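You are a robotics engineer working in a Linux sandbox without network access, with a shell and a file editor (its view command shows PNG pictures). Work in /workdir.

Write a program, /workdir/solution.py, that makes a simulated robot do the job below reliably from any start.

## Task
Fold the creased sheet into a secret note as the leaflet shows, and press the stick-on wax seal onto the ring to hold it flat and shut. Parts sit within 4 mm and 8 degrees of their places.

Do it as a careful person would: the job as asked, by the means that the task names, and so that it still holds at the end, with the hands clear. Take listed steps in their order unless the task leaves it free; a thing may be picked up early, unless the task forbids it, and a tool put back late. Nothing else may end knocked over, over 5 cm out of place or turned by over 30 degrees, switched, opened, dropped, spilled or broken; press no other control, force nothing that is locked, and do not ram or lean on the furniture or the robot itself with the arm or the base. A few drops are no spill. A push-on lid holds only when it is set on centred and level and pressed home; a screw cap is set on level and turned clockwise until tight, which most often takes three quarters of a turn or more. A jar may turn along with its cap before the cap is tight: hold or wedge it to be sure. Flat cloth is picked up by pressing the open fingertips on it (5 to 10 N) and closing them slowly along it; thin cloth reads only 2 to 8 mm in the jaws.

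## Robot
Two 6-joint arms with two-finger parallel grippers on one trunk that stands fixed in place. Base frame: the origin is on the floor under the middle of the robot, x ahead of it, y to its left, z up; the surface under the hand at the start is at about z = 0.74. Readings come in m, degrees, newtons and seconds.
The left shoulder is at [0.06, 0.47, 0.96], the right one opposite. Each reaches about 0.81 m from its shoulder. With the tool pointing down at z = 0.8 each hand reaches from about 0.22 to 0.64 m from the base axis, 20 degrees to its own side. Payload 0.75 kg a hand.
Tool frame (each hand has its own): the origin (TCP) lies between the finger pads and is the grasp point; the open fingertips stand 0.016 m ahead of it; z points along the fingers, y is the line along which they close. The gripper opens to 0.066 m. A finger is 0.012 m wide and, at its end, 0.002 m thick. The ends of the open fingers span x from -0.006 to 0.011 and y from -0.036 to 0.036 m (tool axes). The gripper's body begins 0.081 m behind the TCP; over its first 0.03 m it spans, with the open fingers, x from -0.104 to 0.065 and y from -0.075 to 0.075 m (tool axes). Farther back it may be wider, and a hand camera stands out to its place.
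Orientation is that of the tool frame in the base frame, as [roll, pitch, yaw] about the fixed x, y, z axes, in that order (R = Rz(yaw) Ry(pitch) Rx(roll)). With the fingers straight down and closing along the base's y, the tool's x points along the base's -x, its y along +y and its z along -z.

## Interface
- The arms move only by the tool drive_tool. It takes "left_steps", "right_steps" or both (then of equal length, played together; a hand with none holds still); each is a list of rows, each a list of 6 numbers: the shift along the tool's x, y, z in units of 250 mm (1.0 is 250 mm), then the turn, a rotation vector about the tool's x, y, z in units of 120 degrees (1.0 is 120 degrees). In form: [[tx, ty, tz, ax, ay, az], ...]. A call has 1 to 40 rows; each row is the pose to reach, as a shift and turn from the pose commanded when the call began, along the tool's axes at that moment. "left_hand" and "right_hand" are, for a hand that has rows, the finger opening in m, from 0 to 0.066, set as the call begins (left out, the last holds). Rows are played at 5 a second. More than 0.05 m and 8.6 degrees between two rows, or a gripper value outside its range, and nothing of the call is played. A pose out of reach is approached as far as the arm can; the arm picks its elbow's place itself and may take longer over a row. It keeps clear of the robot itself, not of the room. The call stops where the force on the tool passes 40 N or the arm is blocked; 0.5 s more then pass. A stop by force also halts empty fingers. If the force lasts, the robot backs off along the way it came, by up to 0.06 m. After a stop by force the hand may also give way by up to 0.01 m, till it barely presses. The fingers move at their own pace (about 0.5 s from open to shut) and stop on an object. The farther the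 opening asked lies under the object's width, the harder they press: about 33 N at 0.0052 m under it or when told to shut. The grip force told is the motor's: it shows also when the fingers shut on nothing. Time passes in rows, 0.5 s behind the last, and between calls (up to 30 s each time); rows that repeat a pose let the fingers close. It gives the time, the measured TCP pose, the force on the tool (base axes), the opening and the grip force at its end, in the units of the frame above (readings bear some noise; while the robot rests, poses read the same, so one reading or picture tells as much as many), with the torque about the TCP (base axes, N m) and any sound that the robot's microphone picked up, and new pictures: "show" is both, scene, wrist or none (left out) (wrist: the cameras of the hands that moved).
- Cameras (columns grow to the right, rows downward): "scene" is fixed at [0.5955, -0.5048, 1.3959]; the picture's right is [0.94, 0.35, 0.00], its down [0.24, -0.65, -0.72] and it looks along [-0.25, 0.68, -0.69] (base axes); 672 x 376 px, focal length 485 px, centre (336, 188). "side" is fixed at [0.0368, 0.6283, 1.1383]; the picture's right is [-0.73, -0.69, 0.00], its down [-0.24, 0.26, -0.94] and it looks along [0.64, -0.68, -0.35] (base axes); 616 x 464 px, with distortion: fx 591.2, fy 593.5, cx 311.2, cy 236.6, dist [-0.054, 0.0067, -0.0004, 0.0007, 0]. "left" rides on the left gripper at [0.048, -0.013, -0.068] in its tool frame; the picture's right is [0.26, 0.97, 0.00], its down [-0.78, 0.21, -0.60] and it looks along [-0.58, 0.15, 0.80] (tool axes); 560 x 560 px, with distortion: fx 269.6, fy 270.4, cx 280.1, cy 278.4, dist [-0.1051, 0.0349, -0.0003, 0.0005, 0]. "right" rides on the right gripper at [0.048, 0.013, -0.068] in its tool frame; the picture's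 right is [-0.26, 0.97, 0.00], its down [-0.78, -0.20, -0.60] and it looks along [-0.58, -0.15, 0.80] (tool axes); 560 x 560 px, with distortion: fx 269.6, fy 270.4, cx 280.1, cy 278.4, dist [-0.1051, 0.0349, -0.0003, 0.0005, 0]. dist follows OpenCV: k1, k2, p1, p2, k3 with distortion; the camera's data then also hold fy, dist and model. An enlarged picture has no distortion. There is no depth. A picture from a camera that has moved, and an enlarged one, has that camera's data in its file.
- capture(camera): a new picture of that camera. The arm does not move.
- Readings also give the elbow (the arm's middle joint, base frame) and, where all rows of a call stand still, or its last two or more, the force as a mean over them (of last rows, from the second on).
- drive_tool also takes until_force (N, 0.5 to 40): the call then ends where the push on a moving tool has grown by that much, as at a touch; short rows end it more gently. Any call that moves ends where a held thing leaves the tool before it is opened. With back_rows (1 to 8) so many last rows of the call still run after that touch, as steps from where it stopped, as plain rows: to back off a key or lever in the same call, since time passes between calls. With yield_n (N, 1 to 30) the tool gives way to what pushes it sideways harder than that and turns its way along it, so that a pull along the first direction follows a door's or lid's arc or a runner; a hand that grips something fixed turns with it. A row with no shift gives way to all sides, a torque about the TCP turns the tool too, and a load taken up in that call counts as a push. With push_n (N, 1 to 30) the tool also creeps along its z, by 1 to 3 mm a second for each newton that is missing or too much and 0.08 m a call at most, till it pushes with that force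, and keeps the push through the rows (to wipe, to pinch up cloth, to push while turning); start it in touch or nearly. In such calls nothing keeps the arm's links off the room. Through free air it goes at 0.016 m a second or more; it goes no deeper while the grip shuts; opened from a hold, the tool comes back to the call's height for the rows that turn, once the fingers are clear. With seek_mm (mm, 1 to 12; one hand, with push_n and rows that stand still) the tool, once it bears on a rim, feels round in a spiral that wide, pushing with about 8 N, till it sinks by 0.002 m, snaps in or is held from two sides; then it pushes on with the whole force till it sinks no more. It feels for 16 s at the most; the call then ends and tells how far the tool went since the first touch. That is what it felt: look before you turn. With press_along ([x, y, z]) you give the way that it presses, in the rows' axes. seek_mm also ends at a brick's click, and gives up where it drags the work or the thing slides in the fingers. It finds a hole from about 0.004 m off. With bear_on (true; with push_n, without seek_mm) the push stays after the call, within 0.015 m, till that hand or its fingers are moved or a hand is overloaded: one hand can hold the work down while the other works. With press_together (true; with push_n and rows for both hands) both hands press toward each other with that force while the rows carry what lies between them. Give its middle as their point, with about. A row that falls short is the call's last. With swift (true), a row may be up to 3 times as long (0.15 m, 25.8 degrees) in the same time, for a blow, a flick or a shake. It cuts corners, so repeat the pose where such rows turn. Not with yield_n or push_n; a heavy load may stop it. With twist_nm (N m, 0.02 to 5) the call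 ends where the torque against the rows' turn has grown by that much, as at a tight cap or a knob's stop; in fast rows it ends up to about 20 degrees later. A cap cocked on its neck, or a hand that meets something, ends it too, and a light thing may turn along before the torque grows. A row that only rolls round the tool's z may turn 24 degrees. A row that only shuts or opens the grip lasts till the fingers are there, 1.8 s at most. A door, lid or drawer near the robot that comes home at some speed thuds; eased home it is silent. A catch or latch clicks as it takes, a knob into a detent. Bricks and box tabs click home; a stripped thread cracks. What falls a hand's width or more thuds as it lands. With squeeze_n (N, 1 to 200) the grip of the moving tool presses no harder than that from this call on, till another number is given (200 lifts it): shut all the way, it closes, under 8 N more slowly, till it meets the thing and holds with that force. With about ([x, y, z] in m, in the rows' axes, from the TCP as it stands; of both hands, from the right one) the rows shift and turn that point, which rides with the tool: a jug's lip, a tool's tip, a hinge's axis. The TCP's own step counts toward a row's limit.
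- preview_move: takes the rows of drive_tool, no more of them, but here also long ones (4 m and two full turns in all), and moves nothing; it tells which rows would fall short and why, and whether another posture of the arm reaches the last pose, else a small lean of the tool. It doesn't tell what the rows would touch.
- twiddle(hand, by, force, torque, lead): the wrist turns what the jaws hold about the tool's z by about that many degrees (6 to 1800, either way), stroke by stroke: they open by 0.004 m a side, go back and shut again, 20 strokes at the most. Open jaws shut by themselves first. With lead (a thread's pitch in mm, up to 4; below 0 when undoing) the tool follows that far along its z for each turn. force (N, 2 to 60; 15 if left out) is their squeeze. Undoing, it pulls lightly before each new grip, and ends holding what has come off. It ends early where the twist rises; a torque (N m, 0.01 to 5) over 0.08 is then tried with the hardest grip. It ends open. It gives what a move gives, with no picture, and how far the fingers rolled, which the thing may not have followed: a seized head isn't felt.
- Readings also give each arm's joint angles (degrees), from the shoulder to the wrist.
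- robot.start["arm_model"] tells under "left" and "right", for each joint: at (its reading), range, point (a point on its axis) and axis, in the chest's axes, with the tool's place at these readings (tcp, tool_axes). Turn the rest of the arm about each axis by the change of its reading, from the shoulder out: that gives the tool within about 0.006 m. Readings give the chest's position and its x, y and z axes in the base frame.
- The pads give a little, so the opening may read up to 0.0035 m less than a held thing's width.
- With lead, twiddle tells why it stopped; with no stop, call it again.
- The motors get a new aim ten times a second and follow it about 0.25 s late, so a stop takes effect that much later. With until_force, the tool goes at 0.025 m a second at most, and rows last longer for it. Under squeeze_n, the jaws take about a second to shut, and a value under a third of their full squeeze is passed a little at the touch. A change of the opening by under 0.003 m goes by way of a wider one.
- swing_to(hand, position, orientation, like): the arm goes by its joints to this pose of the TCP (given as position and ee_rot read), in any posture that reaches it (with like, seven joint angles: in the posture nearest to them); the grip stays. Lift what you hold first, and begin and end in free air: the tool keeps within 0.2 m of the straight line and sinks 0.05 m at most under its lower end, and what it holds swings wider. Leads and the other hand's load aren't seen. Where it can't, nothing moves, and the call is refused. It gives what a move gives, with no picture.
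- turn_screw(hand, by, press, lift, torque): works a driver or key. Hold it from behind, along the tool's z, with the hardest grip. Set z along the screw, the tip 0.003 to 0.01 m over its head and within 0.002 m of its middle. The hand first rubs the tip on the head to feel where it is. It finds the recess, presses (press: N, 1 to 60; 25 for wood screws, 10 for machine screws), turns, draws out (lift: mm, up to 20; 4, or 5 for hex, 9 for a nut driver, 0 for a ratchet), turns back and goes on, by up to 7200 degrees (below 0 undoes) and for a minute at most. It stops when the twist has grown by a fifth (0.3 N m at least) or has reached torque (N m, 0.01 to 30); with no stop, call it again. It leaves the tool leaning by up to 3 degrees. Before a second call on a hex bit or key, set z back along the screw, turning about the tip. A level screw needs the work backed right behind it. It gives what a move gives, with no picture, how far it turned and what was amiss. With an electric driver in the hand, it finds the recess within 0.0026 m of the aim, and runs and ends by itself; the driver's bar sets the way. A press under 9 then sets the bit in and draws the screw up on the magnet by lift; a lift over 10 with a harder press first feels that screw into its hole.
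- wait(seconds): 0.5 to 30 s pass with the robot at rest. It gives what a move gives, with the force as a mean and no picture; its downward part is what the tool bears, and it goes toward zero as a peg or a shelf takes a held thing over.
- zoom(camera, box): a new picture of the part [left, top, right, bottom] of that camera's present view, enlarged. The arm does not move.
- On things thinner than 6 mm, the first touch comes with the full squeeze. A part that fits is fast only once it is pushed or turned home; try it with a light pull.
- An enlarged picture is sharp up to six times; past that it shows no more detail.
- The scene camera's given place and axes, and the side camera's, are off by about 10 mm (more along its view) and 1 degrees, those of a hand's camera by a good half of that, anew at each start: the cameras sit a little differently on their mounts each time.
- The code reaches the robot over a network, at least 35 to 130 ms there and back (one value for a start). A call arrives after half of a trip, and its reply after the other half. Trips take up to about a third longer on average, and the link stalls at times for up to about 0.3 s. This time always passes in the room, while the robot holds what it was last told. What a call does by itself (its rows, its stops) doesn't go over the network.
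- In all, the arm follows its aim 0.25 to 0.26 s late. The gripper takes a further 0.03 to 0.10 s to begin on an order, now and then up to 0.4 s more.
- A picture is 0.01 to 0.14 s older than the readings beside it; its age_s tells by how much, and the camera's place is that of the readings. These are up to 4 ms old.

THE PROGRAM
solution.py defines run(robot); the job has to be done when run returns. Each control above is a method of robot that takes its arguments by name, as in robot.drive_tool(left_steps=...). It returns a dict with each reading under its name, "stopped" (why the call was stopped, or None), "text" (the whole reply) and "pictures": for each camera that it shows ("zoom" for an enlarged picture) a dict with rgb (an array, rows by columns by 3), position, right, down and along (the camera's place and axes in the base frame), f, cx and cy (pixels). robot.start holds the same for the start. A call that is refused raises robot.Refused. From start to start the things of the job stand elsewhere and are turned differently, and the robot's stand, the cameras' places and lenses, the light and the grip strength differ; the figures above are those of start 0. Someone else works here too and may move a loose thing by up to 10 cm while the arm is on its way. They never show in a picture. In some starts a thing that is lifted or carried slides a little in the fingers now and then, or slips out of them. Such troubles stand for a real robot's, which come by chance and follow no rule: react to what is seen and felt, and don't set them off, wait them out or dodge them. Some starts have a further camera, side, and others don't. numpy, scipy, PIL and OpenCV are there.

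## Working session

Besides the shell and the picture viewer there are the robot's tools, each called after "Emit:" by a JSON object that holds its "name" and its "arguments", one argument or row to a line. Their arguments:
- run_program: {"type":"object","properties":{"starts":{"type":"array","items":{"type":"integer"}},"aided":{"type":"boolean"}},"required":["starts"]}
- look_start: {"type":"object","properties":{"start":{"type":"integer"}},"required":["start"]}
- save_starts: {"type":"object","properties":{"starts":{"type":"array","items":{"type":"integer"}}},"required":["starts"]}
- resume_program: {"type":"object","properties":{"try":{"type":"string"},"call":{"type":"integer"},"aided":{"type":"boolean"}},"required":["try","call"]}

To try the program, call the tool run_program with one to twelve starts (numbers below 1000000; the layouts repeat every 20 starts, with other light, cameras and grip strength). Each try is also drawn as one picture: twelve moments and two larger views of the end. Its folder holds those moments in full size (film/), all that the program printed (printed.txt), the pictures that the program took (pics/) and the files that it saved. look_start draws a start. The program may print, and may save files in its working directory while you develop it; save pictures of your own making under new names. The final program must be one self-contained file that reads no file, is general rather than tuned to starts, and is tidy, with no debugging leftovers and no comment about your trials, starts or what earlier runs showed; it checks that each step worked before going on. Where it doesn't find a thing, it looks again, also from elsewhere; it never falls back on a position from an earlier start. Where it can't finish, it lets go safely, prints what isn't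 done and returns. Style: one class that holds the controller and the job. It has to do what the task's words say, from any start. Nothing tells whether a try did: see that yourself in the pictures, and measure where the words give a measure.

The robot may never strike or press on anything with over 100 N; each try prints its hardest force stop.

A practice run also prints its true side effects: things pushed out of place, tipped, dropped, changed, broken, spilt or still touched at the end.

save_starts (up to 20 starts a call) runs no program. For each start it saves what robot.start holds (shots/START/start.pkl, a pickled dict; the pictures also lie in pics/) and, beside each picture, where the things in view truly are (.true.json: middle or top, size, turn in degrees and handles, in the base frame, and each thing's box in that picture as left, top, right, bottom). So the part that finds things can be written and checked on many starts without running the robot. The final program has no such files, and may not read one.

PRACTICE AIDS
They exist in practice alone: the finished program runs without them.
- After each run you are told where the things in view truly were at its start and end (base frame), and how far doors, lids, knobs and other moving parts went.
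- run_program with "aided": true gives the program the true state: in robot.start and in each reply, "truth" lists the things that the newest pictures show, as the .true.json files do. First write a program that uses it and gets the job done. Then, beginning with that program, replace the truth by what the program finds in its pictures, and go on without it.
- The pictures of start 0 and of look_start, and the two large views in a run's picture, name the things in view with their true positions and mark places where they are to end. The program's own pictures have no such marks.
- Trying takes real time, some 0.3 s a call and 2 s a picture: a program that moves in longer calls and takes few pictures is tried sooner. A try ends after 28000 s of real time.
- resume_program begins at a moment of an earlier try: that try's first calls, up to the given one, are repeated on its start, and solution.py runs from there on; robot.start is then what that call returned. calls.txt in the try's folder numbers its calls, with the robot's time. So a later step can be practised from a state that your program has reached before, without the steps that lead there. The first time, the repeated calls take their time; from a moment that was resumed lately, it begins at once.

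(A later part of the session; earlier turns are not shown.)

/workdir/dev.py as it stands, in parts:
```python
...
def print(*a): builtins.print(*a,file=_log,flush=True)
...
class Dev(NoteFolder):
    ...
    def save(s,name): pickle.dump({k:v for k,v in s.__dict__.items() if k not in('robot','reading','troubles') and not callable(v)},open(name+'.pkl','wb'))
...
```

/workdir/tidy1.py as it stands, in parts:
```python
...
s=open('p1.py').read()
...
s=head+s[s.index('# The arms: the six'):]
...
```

Emit:
{"name": "run_program", "arguments": {
  "starts": [1020,1030,1031,1032,1033,1034,1035,1036,1037,1038,1039]
}}

```text
start 1020: the program ran to its end; ended at 988 s after 476 calls; force stops 0; side effects: none; picture: runs/065_start1020/film.png
truly, at the start (base frame, m): creased sheet middle [0.486, 0.108, 0.74], turned 97.0 degrees; stick-on wax seal middle [0.503, -0.147, 0.787], turned -65.0 degrees; creased sheet hem middle [0.414, 0.099, 0.749], turned to 19.9 degrees (shut 180.0, open 0.0); grooved post middle [0.315, -0.365, 0.785], turned 0.0 degrees; grooved post middle [0.38, -0.365, 0.785], turned 180.0 degrees; seal holder middle [0.531, -0.133, 0.762], turned -65.0 degrees; creased sheet front flap middle [0.561, 0.117, 0.75], turned to 17.8 degrees (shut 180.0, open 0.0); creased sheet right corner middle [0.563, 0.236, 0.751], turned to -16.0 degrees (shut -180.0, open 0.0); grooved post middle [0.315, -0.43, 0.785], turned -90.0 degrees; grooved post middle [0.38, -0.43, 0.785], turned -90.0 degrees; creased sheet left corner middle [0.592, 0.003, 0.751], turned to -16.0 degrees (shut -180.0, open 0.0); post box roof middle [0.51, -0.395, 0.765], turned -90.0 degrees
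truly, at the end (base frame, m): creased sheet middle [0.354, 0.017, 0.74], turned 6.0 degrees; stick-on wax seal middle [0.356, -0.001, 0.744], turned 6.0 degrees; grooved post middle [0.315, -0.365, 0.785], turned 0.0 degrees; grooved post middle [0.38, -0.365, 0.785], turned 180.0 degrees; grooved post middle [0.315, -0.43, 0.785], turned -90.0 degrees; grooved post middle [0.38, -0.43, 0.785], turned -90.0 degrees; post box roof middle [0.51, -0.395, 0.765], turned -90.0 degrees; seal holder middle [0.531, -0.133, 0.762], turned -65.0 degrees; creased sheet hem middle [0.352, 0.035, 0.742], turned to 180.0 degrees (shut 180.0, open 0.0); post box base middle [0.435, -0.57, 0.75], turned -90.0 degrees; creased sheet left corner middle [0.262, -0.014, 0.741], turned to -179.9 degrees (shut -180.0, open 0.0); creased sheet front flap middle [0.356, 0.002, 0.741], turned to 180.0 degrees (shut 180.0, open 0.0); creased sheet right corner middle [0.452, 0.007, 0.741], turned to -179.9 degrees (shut -180.0, open 0.0)
truly, parts that move: creased sheet hem turns from 180 (shut) to 0 (open) degrees: 19.9 at the start, 19 to 180.1 on the way, 180 at the end; creased sheet front flap turns from 180 (shut) to 0 (open) degrees: 17.8 at the start, 16.7 to 180.1 on the way, 180 at the end; creased sheet right corner turns from -180 (shut) to 0 (open) degrees: -16 at the start, -180.1 to -16 on the way, -179.9 at the end; creased sheet left corner turns from -180 (shut) to 0 (open) degrees: -16 at the start, -180.1 to -16 on the way, -179.9 at the end

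start 1030: the program ran to its end; ended at 876 s after 449 calls; force stops 0; side effects: none; picture: runs/065_start1030/film.png
truly, at the start (base frame, m): creased sheet middle [0.454, 0.061, 0.74], turned -50.0 degrees; stick-on wax seal middle [0.352, -0.18, 0.787], turned -88.0 degrees; seal holder middle [0.384, -0.179, 0.762], turned -88.0 degrees; creased sheet left corner middle [0.308, 0.093, 0.751], turned to -16.0 degrees (shut -180.0, open 0.0); creased sheet right corner middle [0.458, -0.088, 0.751], turned to -16.0 degrees (shut -180.0, open 0.0); creased sheet hem middle [0.51, 0.107, 0.749], turned to 19.9 degrees (shut 180.0, open 0.0); creased sheet front flap middle [0.396, 0.013, 0.75], turned to 17.8 degrees (shut 180.0, open 0.0); grooved post middle [0.365, -0.465, 0.785], turned 0.0 degrees; grooved post middle [0.43, -0.465, 0.785], turned -180.0 degrees; grooved post middle [0.365, -0.53, 0.785], turned -90.0 degrees; grooved post middle [0.43, -0.53, 0.785], turned -90.0 degrees; post box roof middle [0.56, -0.495, 0.765], turned -90.0 degrees
truly, at the end (base frame, m): creased sheet middle [0.404, -0.014, 0.74], turned -1.0 degrees; stick-on wax seal middle [0.404, -0.031, 0.744], turned 0.0 degrees; grooved post middle [0.365, -0.465, 0.785], turned 0.0 degrees; seal holder middle [0.384, -0.179, 0.762], turned -88.0 degrees; grooved post middle [0.43, -0.465, 0.785], turned -180.0 degrees; grooved post middle [0.365, -0.53, 0.785], turned -90.0 degrees; grooved post middle [0.43, -0.53, 0.785], turned -90.0 degrees; creased sheet left corner middle [0.309, -0.033, 0.741], turned to -179.8 degrees (shut -180.0, open 0.0); creased sheet front flap middle [0.404, -0.029, 0.741], turned to 180.1 degrees (shut 180.0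, open 0.0); post box roof middle [0.56, -0.495, 0.765], turned -90.0 degrees; creased sheet hem middle [0.405, 0.005, 0.742], turned to 180.0 degrees (shut 180.0, open 0.0); creased sheet right corner middle [0.5, -0.036, 0.741], turned to -179.8 degrees (shut -180.0, open 0.0)
truly, parts that move: creased sheet left corner turns from -180 (shut) to 0 (open) degrees: -16 at the start, -180.1 to -16 on the way, -179.8 at the end; creased sheet right corner turns from -180 (shut) to 0 (open) degrees: -16 at the start, -180.1 to -16 on the way, -179.8 at the end; creased sheet hem turns from 180 (shut) to 0 (open) degrees: 19.9 at the start, 19.3 to 180.1 on the way, 180 at the end; creased sheet front flap turns from 180 (shut) to 0 (open) degrees: 17.8 at the start, 17.8 to 180.1 on the way, 180.1 at the end

start 1031: the program ran to its end; ended at 1028 s after 517 calls; force stops 0; side effects: none; picture: runs/065_start1031/film.png
truly, at the start (base frame, m): creased sheet middle [0.396, 0.058, 0.74], turned -110.0 degrees; stick-on wax seal middle [0.517, -0.184, 0.787], turned -69.0 degrees; creased sheet front flap middle [0.324, 0.084, 0.75], turned to 17.9 degrees (shut 180.0, open 0.0); creased sheet left corner middle [0.35, 0.2, 0.751], turned to -16.0 degrees (shut -180.0, open 0.0); creased sheet right corner middle [0.268, -0.02, 0.751], turned to -16.0 degrees (shut -180.0, open 0.0); creased sheet hem middle [0.463, 0.033, 0.749], turned to 20.0 degrees (shut 180.0, open 0.0); grooved post middle [0.38, -0.415, 0.785], turned 180.0 degrees; grooved post middle [0.315, -0.415, 0.785], turned 0.0 degrees; seal holder middle [0.546, -0.173, 0.762], turned -69.0 degrees; grooved post middle [0.38, -0.48, 0.785], turned -90.0 degrees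; grooved post middle [0.315, -0.48, 0.785], turned -90.0 degrees; post box roof middle [0.51, -0.445, 0.765], turned -90.0 degrees; leaflet middle [0.732, 0.09, 0.873], turned -86.0 degrees
truly, at the end (base frame, m): creased sheet middle [0.355, 0.026, 0.74], turned -2.0 degrees; stick-on wax seal middle [0.353, 0.008, 0.744], turned -2.0 degrees; grooved post middle [0.315, -0.415, 0.785], turned 0.0 degrees; grooved post middle [0.38, -0.415, 0.785], turned 180.0 degrees; grooved post middle [0.315, -0.48, 0.785], turned -90.0 degrees; grooved post middle [0.38, -0.48, 0.785], turned -90.0 degrees; post box roof middle [0.51, -0.445, 0.765], turned -90.0 degrees; seal holder middle [0.545, -0.172, 0.762], turned -70.0 degrees; creased sheet hem middle [0.356, 0.045, 0.742], turned to 180.0 degrees (shut 180.0, open 0.0); creased sheet front flap middle [0.354, 0.012, 0.741], turned to 180.0 degrees (shut 180.0, open 0.0); creased sheet left corner middle [0.258, 0.01, 0.741], turned to -179.9 degrees (shut -180.0, open 0.0); post box base middle [0.435, -0.62, 0.75], turned -90.0 degrees; creased sheet right corner middle [0.45, 0.002, 0.741], turned to -179.9 degrees (shut -180.0, open 0.0)
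truly, parts that move: creased sheet front flap turns from 180 (shut) to 0 (open) degrees: 17.9 at the start, 16.7 to 180.1 on the way, 180 at the end; creased sheet left corner turns from -180 (shut) to 0 (open) degrees: -16 at the start, -180.1 to -16 on the way, -179.9 at the end; creased sheet right corner turns from -180 (shut) to 0 (open) degrees: -16 at the start, -180.1 to -16 on the way, -179.9 at the end; creased sheet hem turns from 180 (shut) to 0 (open) degrees: 20 at the start, 19.1 to 180.1 on the way, 180 at the end

start 1032: the program ran to its end; ended at 892 s after 437 calls; force stops 0; side effects: none; picture: runs/065_start1032/film.png
truly, at the start (base frame, m): creased sheet middle [0.467, 0.042, 0.74], turned -92.0 degrees; stick-on wax seal middle [0.343, -0.218, 0.787], turned -90.0 degrees; creased sheet left corner middle [0.379, 0.163, 0.751], turned to -16.0 degrees (shut -180.0, open 0.0); creased sheet front flap middle [0.391, 0.045, 0.75], turned to 17.9 degrees (shut 180.0, open 0.0); seal holder middle [0.374, -0.217, 0.762], turned -90.0 degrees; creased sheet hem middle [0.539, 0.039, 0.749], turned to 20.0 degrees (shut 180.0, open 0.0); creased sheet right corner middle [0.37, -0.072, 0.751], turned to -16.0 degrees (shut -180.0, open 0.0); grooved post middle [0.315, -0.415, 0.785], turned 0.0 degrees; grooved post middle [0.38, -0.415, 0.785], turned 180.0 degrees; leaflet middle [0.706, 0.005, 0.873], turned -89.0 degrees; grooved post middle [0.315, -0.48, 0.785], turned -90.0 degrees; grooved post middle [0.38, -0.48, 0.785], turned -90.0 degrees; post box roof middle [0.51, -0.445, 0.765], turned -90.0 degrees
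truly, at the end (base frame, m): creased sheet middle [0.372, 0.024, 0.74], turned 1.0 degrees; stick-on wax seal middle [0.372, 0.005, 0.744], turned 1.0 degrees; grooved post middle [0.315, -0.415, 0.785], turned 0.0 degrees; grooved post middle [0.38, -0.415, 0.785], turned 180.0 degrees; seal holder middle [0.374, -0.217, 0.762], turned -90.0 degrees; grooved post middle [0.315, -0.48, 0.785], turned -90.0 degrees; grooved post middle [0.38, -0.48, 0.785], turned -90.0 degrees; post box roof middle [0.51, -0.445, 0.765], turned -90.0 degrees; creased sheet hem middle [0.371, 0.043, 0.742], turned to 180.0 degrees (shut 180.0, open 0.0); creased sheet left corner middle [0.276, 0.002, 0.741], turned to -179.8 degrees (shut -180.0, open 0.0); creased sheet front flap middle [0.372, 0.009, 0.741], turned to 180.0 degrees (shut 180.0, open 0.0); post box base middle [0.435, -0.62, 0.75], turned -90.0 degrees; creased sheet right corner middle [0.468, 0.006, 0.741], turned to -179.8 degrees (shut -180.0, open 0.0)
truly, parts that move: creased sheet left corner turns from -180 (shut) to 0 (open) degrees: -16 at the start, -180.1 to -16 on the way, -179.8 at the end; creased sheet front flap turns from 180 (shut) to 0 (open) degrees: 17.9 at the start, 17.9 to 180.1 on the way, 180 at the end; creased sheet hem turns from 180 (shut) to 0 (open) degrees: 20 at the start, 15.5 to 180.1 on the way, 180 at the end; creased sheet right corner turns from -180 (shut) to 0 (open) degrees: -16 at the start, -180.1 to -16 on the way, -179.8 at the end

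start 1033: the program ran to its end; ended at 882 s after 448 calls; force stops 0; side effects: none; picture: runs/065_start1033/film.png
truly, at the start (base frame, m): creased sheet middle [0.416, 0.124, 0.74], turned -102.0 degrees; stick-on wax seal middle [0.361, -0.112, 0.787], turned -108.0 degrees; creased sheet left corner middle [0.35, 0.258, 0.751], turned to -16.0 degrees (shut -180.0, open 0.0); creased sheet front flap middle [0.342, 0.14, 0.75], turned to 17.8 degrees (shut 180.0, open 0.0); creased sheet hem middle [0.487, 0.109, 0.749], turned to 19.9 degrees (shut 180.0, open 0.0); seal holder middle [0.391, -0.122, 0.762], turned -108.0 degrees; creased sheet right corner middle [0.301, 0.029, 0.751], turned to -16.0 degrees (shut -180.0, open 0.0); leaflet middle [0.671, 0.085, 0.873], turned -82.0 degrees; grooved post middle [0.265, -0.365, 0.785], turned 0.0 degrees; grooved post middle [0.33, -0.365, 0.785], turned 180.0 degrees; grooved post middle [0.265, -0.43, 0.785], turned -90.0 degrees; grooved post middle [0.33, -0.43, 0.785], turned -90.0 degrees
truly, at the end (base frame, m): creased sheet middle [0.341, 0.025, 0.74], turned -4.0 degrees; stick-on wax seal middle [0.339, 0.007, 0.744], turned -5.0 degrees; grooved post middle [0.33, -0.365, 0.785], turned 180.0 degrees; grooved post middle [0.265, -0.365, 0.785], turned 0.0 degrees; grooved post middle [0.33, -0.43, 0.785], turned -90.0 degrees; grooved post middle [0.265, -0.43, 0.785], turned -90.0 degrees; post box roof middle [0.46, -0.395, 0.765], turned -90.0 degrees; seal holder middle [0.391, -0.122, 0.762], turned -108.0 degrees; post box base middle [0.385, -0.57, 0.75], turned -90.0 degrees; creased sheet hem middle [0.342, 0.044, 0.742], turned to 180.0 degrees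 (shut 180.0, open 0.0); creased sheet front flap middle [0.339, 0.01, 0.741], turned to 180.0 degrees (shut 180.0, open 0.0); creased sheet left corner middle [0.244, 0.012, 0.741], turned to -179.9 degrees (shut -180.0, open 0.0); creased sheet right corner middle [0.434, -0.002, 0.741], turned to -179.9 degrees (shut -180.0, open 0.0); leaflet middle [0.671, 0.085, 0.873], turned -82.0 degrees
truly, parts that move: creased sheet left corner turns from -180 (shut) to 0 (open) degrees: -16 at the start, -180.1 to -16 on the way, -179.9 at the end; creased sheet front flap turns from 180 (shut) to 0 (open) degrees: 17.8 at the start, 17.8 to 180.1 on the way, 180 at the end; creased sheet hem turns from 180 (shut) to 0 (open) degrees: 19.9 at the start, 19.6 to 180.1 on the way, 180 at the end; creased sheet right corner turns from -180 (shut) to 0 (open) degrees: -16 at the start, -180.1 to -16 on the way, -179.9 at the end

start 1034: the program ran to its end; ended at 933 s after 476 calls; force stops 0; side effects: none; picture: runs/065_start1034/film.png
truly, at the start (base frame, m): creased sheet middle [0.437, 0.124, 0.74], turned -96.0 degrees; stick-on wax seal middle [0.374, -0.123, 0.787], turned -99.0 degrees; seal holder middle [0.405, -0.128, 0.762], turned -99.0 degrees; creased sheet left corner middle [0.357, 0.251, 0.751], turned to -16.0 degrees (shut -180.0, open 0.0); creased sheet right corner middle [0.332, 0.017, 0.751], turned to -16.0 degrees (shut -180.0, open 0.0); creased sheet front flap middle [0.361, 0.132, 0.75], turned to 17.9 degrees (shut 180.0, open 0.0); creased sheet hem middle [0.508, 0.117, 0.749], turned to 20.0 degrees (shut 180.0, open 0.0); grooved post middle [0.315, -0.365, 0.785], turned 0.0 degrees; grooved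 post middle [0.38, -0.365, 0.785], turned -180.0 degrees; leaflet middle [0.64, 0.04, 0.873], turned -97.0 degrees; grooved post middle [0.315, -0.43, 0.785], turned -90.0 degrees; grooved post middle [0.38, -0.43, 0.785], turned -90.0 degrees; post box roof middle [0.51, -0.395, 0.765], turned -90.0 degrees
truly, at the end (base frame, m): creased sheet middle [0.336, 0.021, 0.74], turned 1.0 degrees; stick-on wax seal middle [0.336, 0.004, 0.744], turned 1.0 degrees; grooved post middle [0.315, -0.365, 0.785], turned 0.0 degrees; grooved post middle [0.38, -0.365, 0.785], turned -180.0 degrees; grooved post middle [0.315, -0.43, 0.785], turned -90.0 degrees; grooved post middle [0.38, -0.43, 0.785], turned -90.0 degrees; seal holder middle [0.405, -0.127, 0.762], turned -100.0 degrees; post box roof middle [0.51, -0.395, 0.765], turned -90.0 degrees; creased sheet hem middle [0.336, 0.04, 0.742], turned to 180.0 degrees (shut 180.0, open 0.0); post box base middle [0.435, -0.57, 0.75], turned -90.0 degrees; creased sheet front flap middle [0.336, 0.006, 0.741], turned to 179.9 degrees (shut 180.0, open 0.0); creased sheet left corner middle [0.241, 0.0, 0.741], turned to -180.0 degrees (shut -180.0, open 0.0); creased sheet right corner middle [0.432, 0.001, 0.741], turned to -180.0 degrees (shut -180.0, open 0.0); leaflet middle [0.64, 0.04, 0.873], turned -97.0 degrees
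truly, parts that move: creased sheet left corner turns from -180 (shut) to 0 (open) degrees: -16 at the start, -180.1 to -16 on the way, -180 at the end; creased sheet right corner turns from -180 (shut) to 0 (open) degrees: -16 at the start, -180.1 to -16 on the way, -180 at the end; creased sheet front flap turns from 180 (shut) to 0 (open) degrees: 17.9 at the start, 17.9 to 180.1 on the way, 179.9 at the end; creased sheet hem turns from 180 (shut) to 0 (open) degrees: 20 at the start, 19.3 to 180.1 on the way, 180 at the end

start 1035: the program ran to its end; ended at 945 s after 462 calls; force stops 1, the hardest at 40 N; side effects: none; picture: runs/065_start1035/film.png
truly, at the start (base frame, m): creased sheet middle [0.408, 0.175, 0.74], turned 105.0 degrees; stick-on wax seal middle [0.382, -0.158, 0.787], turned -88.0 degrees; creased sheet hem middle [0.338, 0.156, 0.749], turned to 19.9 degrees (shut 180.0, open 0.0); creased sheet right corner middle [0.467, 0.312, 0.751], turned to -16.0 degrees (shut -180.0, open 0.0); creased sheet front flap middle [0.481, 0.194, 0.75], turned to 17.8 degrees (shut 180.0, open 0.0); seal holder middle [0.414, -0.157, 0.762], turned -88.0 degrees; creased sheet left corner middle [0.527, 0.085, 0.751], turned to -16.0 degrees (shut -180.0, open 0.0); grooved post middle [0.265, -0.365, 0.785], turned 0.0 degrees; grooved post middle [0.33, -0.365, 0.785], turned 180.0 degrees; grooved post middle [0.265, -0.43, 0.785], turned -90.0 degrees
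truly, at the end (base frame, m): creased sheet middle [0.348, 0.034, 0.74], turned 5.0 degrees; stick-on wax seal middle [0.348, 0.016, 0.744], turned 5.0 degrees; grooved post middle [0.33, -0.365, 0.785], turned 180.0 degrees; grooved post middle [0.265, -0.365, 0.785], turned 0.0 degrees; grooved post middle [0.33, -0.43, 0.785], turned -90.0 degrees; grooved post middle [0.265, -0.43, 0.785], turned -90.0 degrees; post box roof middle [0.46, -0.395, 0.765], turned -90.0 degrees; seal holder middle [0.414, -0.157, 0.762], turned -88.0 degrees; creased sheet hem middle [0.346, 0.053, 0.742], turned to 180.0 degrees (shut 180.0, open 0.0); post box base middle [0.385, -0.57, 0.75], turned -90.0 degrees; creased sheet front flap middle [0.349, 0.02, 0.741], turned to 180.0 degrees (shut 180.0, open 0.0); creased sheet left corner middle [0.254, 0.006, 0.741], turned to -179.9 degrees (shut -180.0, open 0.0); creased sheet right corner middle [0.445, 0.022, 0.741], turned to -179.9 degrees (shut -180.0, open 0.0)
truly, parts that move: creased sheet hem turns from 180 (shut) to 0 (open) degrees: 19.9 at the start, 14.9 to 180.1 on the way, 180 at the end; creased sheet right corner turns from -180 (shut) to 0 (open) degrees: -16 at the start, -180.1 to -16 on the way, -179.9 at the end; creased sheet front flap turns from 180 (shut) to 0 (open) degrees: 17.8 at the start, 16.8 to 180.1 on the way, 180 at the end; creased sheet left corner turns from -180 (shut) to 0 (open) degrees: -16 at the start, -180.1 to -16 on the way, -179.9 at the end

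start 1036: the program ran to its end; ended at 1083 s after 544 calls; force stops 0; side effects: none; picture: runs/065_start1036/film.png
truly, at the start (base frame, m): creased sheet middle [0.364, 0.035, 0.74], turned -91.0 degrees; stick-on wax seal middle [0.319, -0.231, 0.787], turned -114.0 degrees; creased sheet front flap middle [0.289, 0.037, 0.75], turned to 17.8 degrees (shut 180.0, open 0.0); creased sheet left corner middle [0.274, 0.155, 0.751], turned to -16.0 degrees (shut -180.0, open 0.0); creased sheet hem middle [0.436, 0.034, 0.749], turned to 19.9 degrees (shut 180.0, open 0.0); seal holder middle [0.348, -0.244, 0.762], turned -114.0 degrees; creased sheet right corner middle [0.269, -0.08, 0.751], turned to -16.0 degrees (shut -180.0, open 0.0); leaflet middle [0.614, -0.008, 0.873], turned -79.0 degrees; grooved post middle [0.33, -0.465, 0.785], turned 180.0 degrees; grooved post middle [0.265, -0.465, 0.785], turned 0.0 degrees
truly, at the end (base frame, m): creased sheet middle [0.332, -0.045, 0.74], turned 3.0 degrees; stick-on wax seal middle [0.333, -0.064, 0.744], turned 3.0 degrees; seal holder middle [0.348, -0.243, 0.762], turned -115.0 degrees; grooved post middle [0.33, -0.465, 0.785], turned 180.0 degrees; grooved post middle [0.265, -0.465, 0.785], turned 0.0 degrees; grooved post middle [0.33, -0.53, 0.785], turned -90.0 degrees; grooved post middle [0.265, -0.53, 0.785], turned -90.0 degrees; post box roof middle [0.46, -0.495, 0.765], turned -90.0 degrees; creased sheet front flap middle [0.333, -0.06, 0.741], turned to 180.0 degrees (shut 180.0, open 0.0); creased sheet left corner middle [0.237, -0.07, 0.741], turned to -179.8 degrees (shut -180.0, open 0.0); creased sheet right corner middle [0.429, -0.061, 0.741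], turned to -179.8 degrees (shut -180.0, open 0.0); creased sheet hem middle [0.331, -0.026, 0.742], turned to 180.0 degrees (shut 180.0, open 0.0); post box base middle [0.385, -0.67, 0.75], turned -90.0 degrees; leaflet middle [0.614, -0.008, 0.873], turned -79.0 degrees
truly, parts that move: creased sheet front flap turns from 180 (shut) to 0 (open) degrees: 17.8 at the start, 16.8 to 180.1 on the way, 180 at the end; creased sheet left corner turns from -180 (shut) to 0 (open) degrees: -16 at the start, -180.1 to -16 on the way, -179.8 at the end; creased sheet hem turns from 180 (shut) to 0 (open) degrees: 19.9 at the start, 19.5 to 180.1 on the way, 180 at the end; creased sheet right corner turns from -180 (shut) to 0 (open) degrees: -16 at the start, -180.1 to -15.9 on the way, -179.8 at the end

start 1037: the program ran to its end; ended at 894 s after 443 calls; force stops 0; side effects: none; picture: runs/065_start1037/film.png
truly, at the start (base frame, m): creased sheet middle [0.383, 0.138, 0.74], turned 93.0 degrees; stick-on wax seal middle [0.443, -0.168, 0.787], turned -80.0 degrees; seal holder middle [0.474, -0.162, 0.762], turned -80.0 degrees; creased sheet hem middle [0.312, 0.135, 0.749], turned to 19.9 degrees (shut 180.0, open 0.0); creased sheet right corner middle [0.47, 0.26, 0.751], turned to -16.0 degrees (shut -180.0, open 0.0); creased sheet front flap middle [0.459, 0.142, 0.75], turned to 17.8 degrees (shut 180.0, open 0.0); creased sheet left corner middle [0.482, 0.026, 0.751], turned to -16.0 degrees (shut -180.0, open 0.0); grooved post middle [0.315, -0.415, 0.785], turned 0.0 degrees; grooved post middle [0.38, -0.415, 0.785], turned -180.0 degrees; grooved post middle [0.315, -0.48, 0.785], turned -90.0 degrees; grooved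 post middle [0.38, -0.48, 0.785], turned -90.0 degrees
truly, at the end (base frame, m): creased sheet middle [0.36, 0.023, 0.74], turned 7.0 degrees; stick-on wax seal middle [0.362, 0.006, 0.744], turned 6.0 degrees; grooved post middle [0.315, -0.415, 0.785], turned 0.0 degrees; grooved post middle [0.38, -0.415, 0.785], turned -180.0 degrees; grooved post middle [0.315, -0.48, 0.785], turned -90.0 degrees; grooved post middle [0.38, -0.48, 0.785], turned -90.0 degrees; seal holder middle [0.475, -0.162, 0.762], turned -80.0 degrees; post box roof middle [0.51, -0.445, 0.765], turned -90.0 degrees; creased sheet hem middle [0.358, 0.042, 0.742], turned to 180.0 degrees (shut 180.0, open 0.0); creased sheet front flap middle [0.362, 0.009, 0.741], turned to 180.0 degrees (shut 180.0, open 0.0); creased sheet left corner middle [0.267, -0.008, 0.741], turned to -179.8 degrees (shut -180.0, open 0.0); post box base middle [0.435, -0.62, 0.75], turned -90.0 degrees; creased sheet right corner middle [0.457, 0.015, 0.741], turned to -179.8 degrees (shut -180.0, open 0.0)
truly, parts that move: creased sheet hem turns from 180 (shut) to 0 (open) degrees: 19.9 at the start, 19.2 to 180.1 on the way, 180 at the end; creased sheet right corner turns from -180 (shut) to 0 (open) degrees: -16 at the start, -180.1 to -16 on the way, -179.8 at the end; creased sheet front flap turns from 180 (shut) to 0 (open) degrees: 17.8 at the start, 16.7 to 180.1 on the way, 180 at the end; creased sheet left corner turns from -180 (shut) to 0 (open) degrees: -16 at the start, -180.1 to -16 on the way, -179.8 at the end

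start 1038: the program ran to its end; ended at 910 s after 441 calls; force stops 0; side effects: none; picture: runs/065_start1038/film.png
truly, at the start (base frame, m): creased sheet middle [0.367, 0.074, 0.74], turned -95.0 degrees; stick-on wax seal middle [0.477, -0.107, 0.787], turned -66.0 degrees; grooved post middle [0.33, -0.365, 0.785], turned 180.0 degrees; seal holder middle [0.506, -0.094, 0.762], turned -66.0 degrees; grooved post middle [0.265, -0.365, 0.785], turned 0.0 degrees; creased sheet left corner middle [0.285, 0.199, 0.751], turned to -16.0 degrees (shut -180.0, open 0.0); creased sheet right corner middle [0.265, -0.035, 0.751], turned to -16.0 degrees (shut -180.0, open 0.0); creased sheet front flap middle [0.292, 0.081, 0.75], turned to 17.9 degrees (shut 180.0, open 0.0); grooved post middle [0.33, -0.43, 0.785], turned -90.0 degrees; post box roof middle [0.46, -0.395, 0.765], turned -90.0 degrees; creased sheet hem middle [0.439, 0.068, 0.749], turned to 20.0 degrees (shut 180.0, open 0.0); grooved post middle [0.265, -0.43, 0.785], turned -90.0 degrees; leaflet middle [0.695, -0.014, 0.873], turned -91.0 degrees
truly, at the end (base frame, m): creased sheet middle [0.343, 0.04, 0.74], turned -2.0 degrees; stick-on wax seal middle [0.341, 0.022, 0.744], turned -3.0 degrees; grooved post middle [0.33, -0.365, 0.785], turned 180.0 degrees; grooved post middle [0.265, -0.365, 0.785], turned 0.0 degrees; grooved post middle [0.33, -0.43, 0.785], turned -90.0 degrees; grooved post middle [0.265, -0.43, 0.785], turned -90.0 degrees; post box roof middle [0.46, -0.395, 0.765], turned -90.0 degrees; creased sheet hem middle [0.343, 0.059, 0.742], turned to 180.0 degrees (shut 180.0, open 0.0); post box base middle [0.385, -0.57, 0.75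], turned -90.0 degrees; seal holder middle [0.506, -0.094, 0.762], turned -66.0 degrees; creased sheet front flap middle [0.342, 0.025, 0.741], turned to 180.0 degrees (shut 180.0, open 0.0); creased sheet left corner middle [0.246, 0.024, 0.741], turned to -179.8 degrees (shut -180.0, open 0.0); creased sheet right corner middle [0.437, 0.016, 0.741], turned to -179.8 degrees (shut -180.0, open 0.0)
truly, parts that move: creased sheet left corner turns from -180 (shut) to 0 (open) degrees: -16 at the start, -180.1 to -15.9 on the way, -179.8 at the end; creased sheet right corner turns from -180 (shut) to 0 (open) degrees: -16 at the start, -180.1 to -16 on the way, -179.8 at the end; creased sheet front flap turns from 180 (shut) to 0 (open) degrees: 17.9 at the start, 17.5 to 180.1 on the way, 180 at the end; creased sheet hem turns from 180 (shut) to 0 (open) degrees: 20 at the start, 19 to 180.1 on the way, 180 at the end

start 1039: the program ran to its end; ended at 856 s after 439 calls; force stops 0; side effects: none; picture: runs/065_start1039/film.png
truly, at the start (base frame, m): creased sheet middle [0.412, 0.103, 0.74], turned 9.0 degrees; stick-on wax seal middle [0.42, -0.077, 0.787], turned -127.0 degrees; creased sheet hem middle [0.4, 0.173, 0.749], turned to 19.9 degrees (shut 180.0, open 0.0); seal holder middle [0.445, -0.096, 0.762], turned -127.0 degrees; creased sheet left corner middle [0.311, -0.008, 0.751], turned to -16.0 degrees (shut -180.0, open 0.0); creased sheet front flap middle [0.424, 0.028, 0.75], turned to 17.8 degrees (shut 180.0, open 0.0); grooved post middle [0.315, -0.315, 0.785], turned 0.0 degrees; grooved post middle [0.38, -0.315, 0.785], turned 180.0 degrees; creased sheet right corner middle [0.542, 0.03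, 0.751], turned to -16.0 degrees (shut -180.0, open 0.0); grooved post middle [0.315, -0.38, 0.785], turned -90.0 degrees; grooved post middle [0.38, -0.38, 0.785], turned -90.0 degrees; post box roof middle [0.51, -0.345, 0.765], turned -90.0 degrees
truly, at the end (base frame, m): creased sheet middle [0.372, 0.024, 0.74], turned 13.0 degrees; stick-on wax seal middle [0.376, 0.009, 0.744], turned 14.0 degrees; grooved post middle [0.315, -0.315, 0.785], turned 0.0 degrees; grooved post middle [0.315, -0.38, 0.785], turned -90.0 degrees; grooved post middle [0.38, -0.315, 0.785], turned 180.0 degrees; grooved post middle [0.38, -0.38, 0.785], turned -90.0 degrees; post box roof middle [0.51, -0.345, 0.765], turned -90.0 degrees; post box base middle [0.435, -0.52, 0.75], turned -90.0 degrees; seal holder middle [0.445, -0.096, 0.762], turned -127.0 degrees; creased sheet hem middle [0.367, 0.043, 0.742], turned to 180.1 degrees (shut 180.0, open 0.0); creased sheet left corner middle [0.283, -0.017, 0.741], turned to -180.0 degrees (shut -180.0, open 0.0); creased sheet front flap middle [0.375, 0.01, 0.741], turned to 179.9 degrees (shut 180.0, open 0.0); creased sheet right corner middle [0.47, 0.027, 0.741], turned to -180.0 degrees (shut -180.0, open 0.0); slotted wall middle [0.328, -0.705, 0.783], turned -90.0 degrees; plywood wall middle [0.366, -0.705, 0.783], turned -90.0 degrees; plywood wall middle [0.404, -0.705, 0.783], turned -90.0 degrees
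truly, parts that move: creased sheet hem turns from 180 (shut) to 0 (open) degrees: 19.9 at the start, 12.5 to 180.1 on the way, 180.1 at the end; creased sheet left corner turns from -180 (shut) to 0 (open) degrees: -16 at the start, -180.1 to -16 on the way, -180 at the end; creased sheet front flap turns from 180 (shut) to 0 (open) degrees: 17.8 at the start, 17 to 180.1 on the way, 179.9 at the end; creased sheet right corner turns from -180 (shut) to 0 (open) degrees: -16 at the start, -180.1 to -16 on the way, -180 at the end
```

```bash
cd /workdir; cmp solution.py old/v065/core.py && echo same; for d in runs/065_*; do echo $d printed $(wc -c < $d/printed.txt) swings: $(grep swing_to $d/calls.txt | awk '{printf "%s ", $2}'); done; echo rsim $(wc -l < r0.txt) fails $(grep -c '!!' r0.txt); grep -c "^class " solution.py; awk 'length>120' solution.py | wc -l; grep -n -i "trial\|start [0-9]\|truth\|open(\|pickle\|debug\|todo" solution.py; python3 - <<'E'
import math
D={1020:(354,17,6,356,-1,6),1030:(404,-14,-1,404,-31,0),1031:(355,26,-2,353,8,-2),1032:(372,24,1,372,5,1),1033:(341,25,-4,339,7,-5),1034:(336,21,1,336,4,1),1035:(348,34,5,348,16,5),1036:(332,-45,3,333,-64,3),1037:(360,23,7,362,6,6),1038:(343,40,-2,341,22,-3),1039:(372,24,13,376,9,14)}
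import cmath
for k,(x,y,a,u,v,b) in D.items(): print(k,'%.1f mm %d deg'%(abs(complex(u-x,v-y)*cmath.exp(-1j*math.radians(a))+18j),b-a),end='; ')
from PIL import Image
import glob
o=Image.new('RGB',(1200,600))
for i,d in enumerate(sorted(glob.glob('runs/065_*'))):
    n=sorted(glob.glob(d+'/pics/*_right.png'),key=lambda s:int(s.split('/')[-1].split('_')[0]))[-1]
    o.paste(Image.open(n).convert('RGB').crop((70,30,490,310)).resize((300,200),Image.LANCZOS),(300*(i%4),200*(i//4)))
o.save('/tmp/m.png')
E
```

```text
same
runs/065_start1020 printed 0 swings: 2.7 9.1 258.6 265.5
runs/065_start1030 printed 0 swings: 2.5 8.4
runs/065_start1031 printed 0 swings: 2.6 8.8 256.0 263.0 868.1 876.3
runs/065_start1032 printed 0 swings: 2.6 9.0 119.7 128.7
runs/065_start1033 printed 0 swings: 2.5 8.2
runs/065_start1034 printed 0 swings: 2.7 8.7 200.1 207.4
runs/065_start1035 printed 0 swings: 2.7 8.4 752.0 758.9
runs/065_start1036 printed 0 swings: 2.7 10.0 511.0 518.4
runs/065_start1037 printed 0 swings: 2.5 8.3
runs/065_start1038 printed 0 swings: 2.7 9.0
runs/065_start1039 printed 0 swings: 2.5 8.5
rsim 60 fails 0
1
0
910:        guesses, trials = [self.angles()], []
922:                cost += np.ptp(found, axis=0).max() / (2 * DEG) + 3 * bool(trials) + 40 * hidden
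923:                trials.append((cost, flip, fits))
924:        return sorted(trials, key=lambda trial: trial[0])
1020 0.2 mm 0 deg; 1030 1.0 mm 1 deg; 1031 1.4 mm 0 deg; 1032 1.1 mm 0 deg; 1033 0.7 mm -1 deg; 1034 1.0 mm 0 deg; 1035 1.6 mm 0 deg; 1036 1.0 mm 0 deg; 1037 0.9 mm -1 deg; 1038 1.4 mm -1 deg; 1039 2.5 mm 1 deg; 
```

View /tmp/m.png

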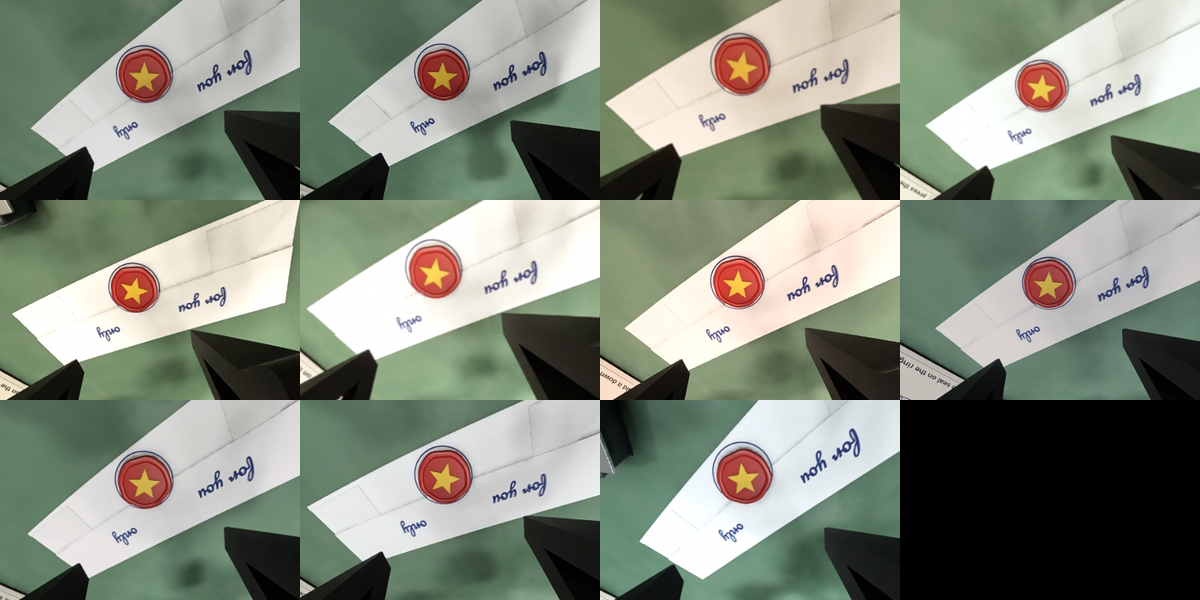

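```bash
cd /workdir && cmp solution.py old/v065/core.py && echo same && wc solution.py && ls runs | tail -15 && ls runs/065_start1031 runs/065_start1035 && cat runs/065_start1031/printed.txt runs/065_start1035/printed.txt
```

```text
same
 1492  9581 80136 solution.py
064_start231
064_start233
064_start236
064_start239
065_start1020
065_start1030
065_start1031
065_start1032
065_start1033
065_start1034
065_start1035
065_start1036
065_start1037
065_start1038
065_start1039
runs/065_start1031:
calls.txt
film
film.png
pics
printed.txt
solution.py

runs/065_start1035:
calls.txt
film
film.png
pics
printed.txt
solution.py
```

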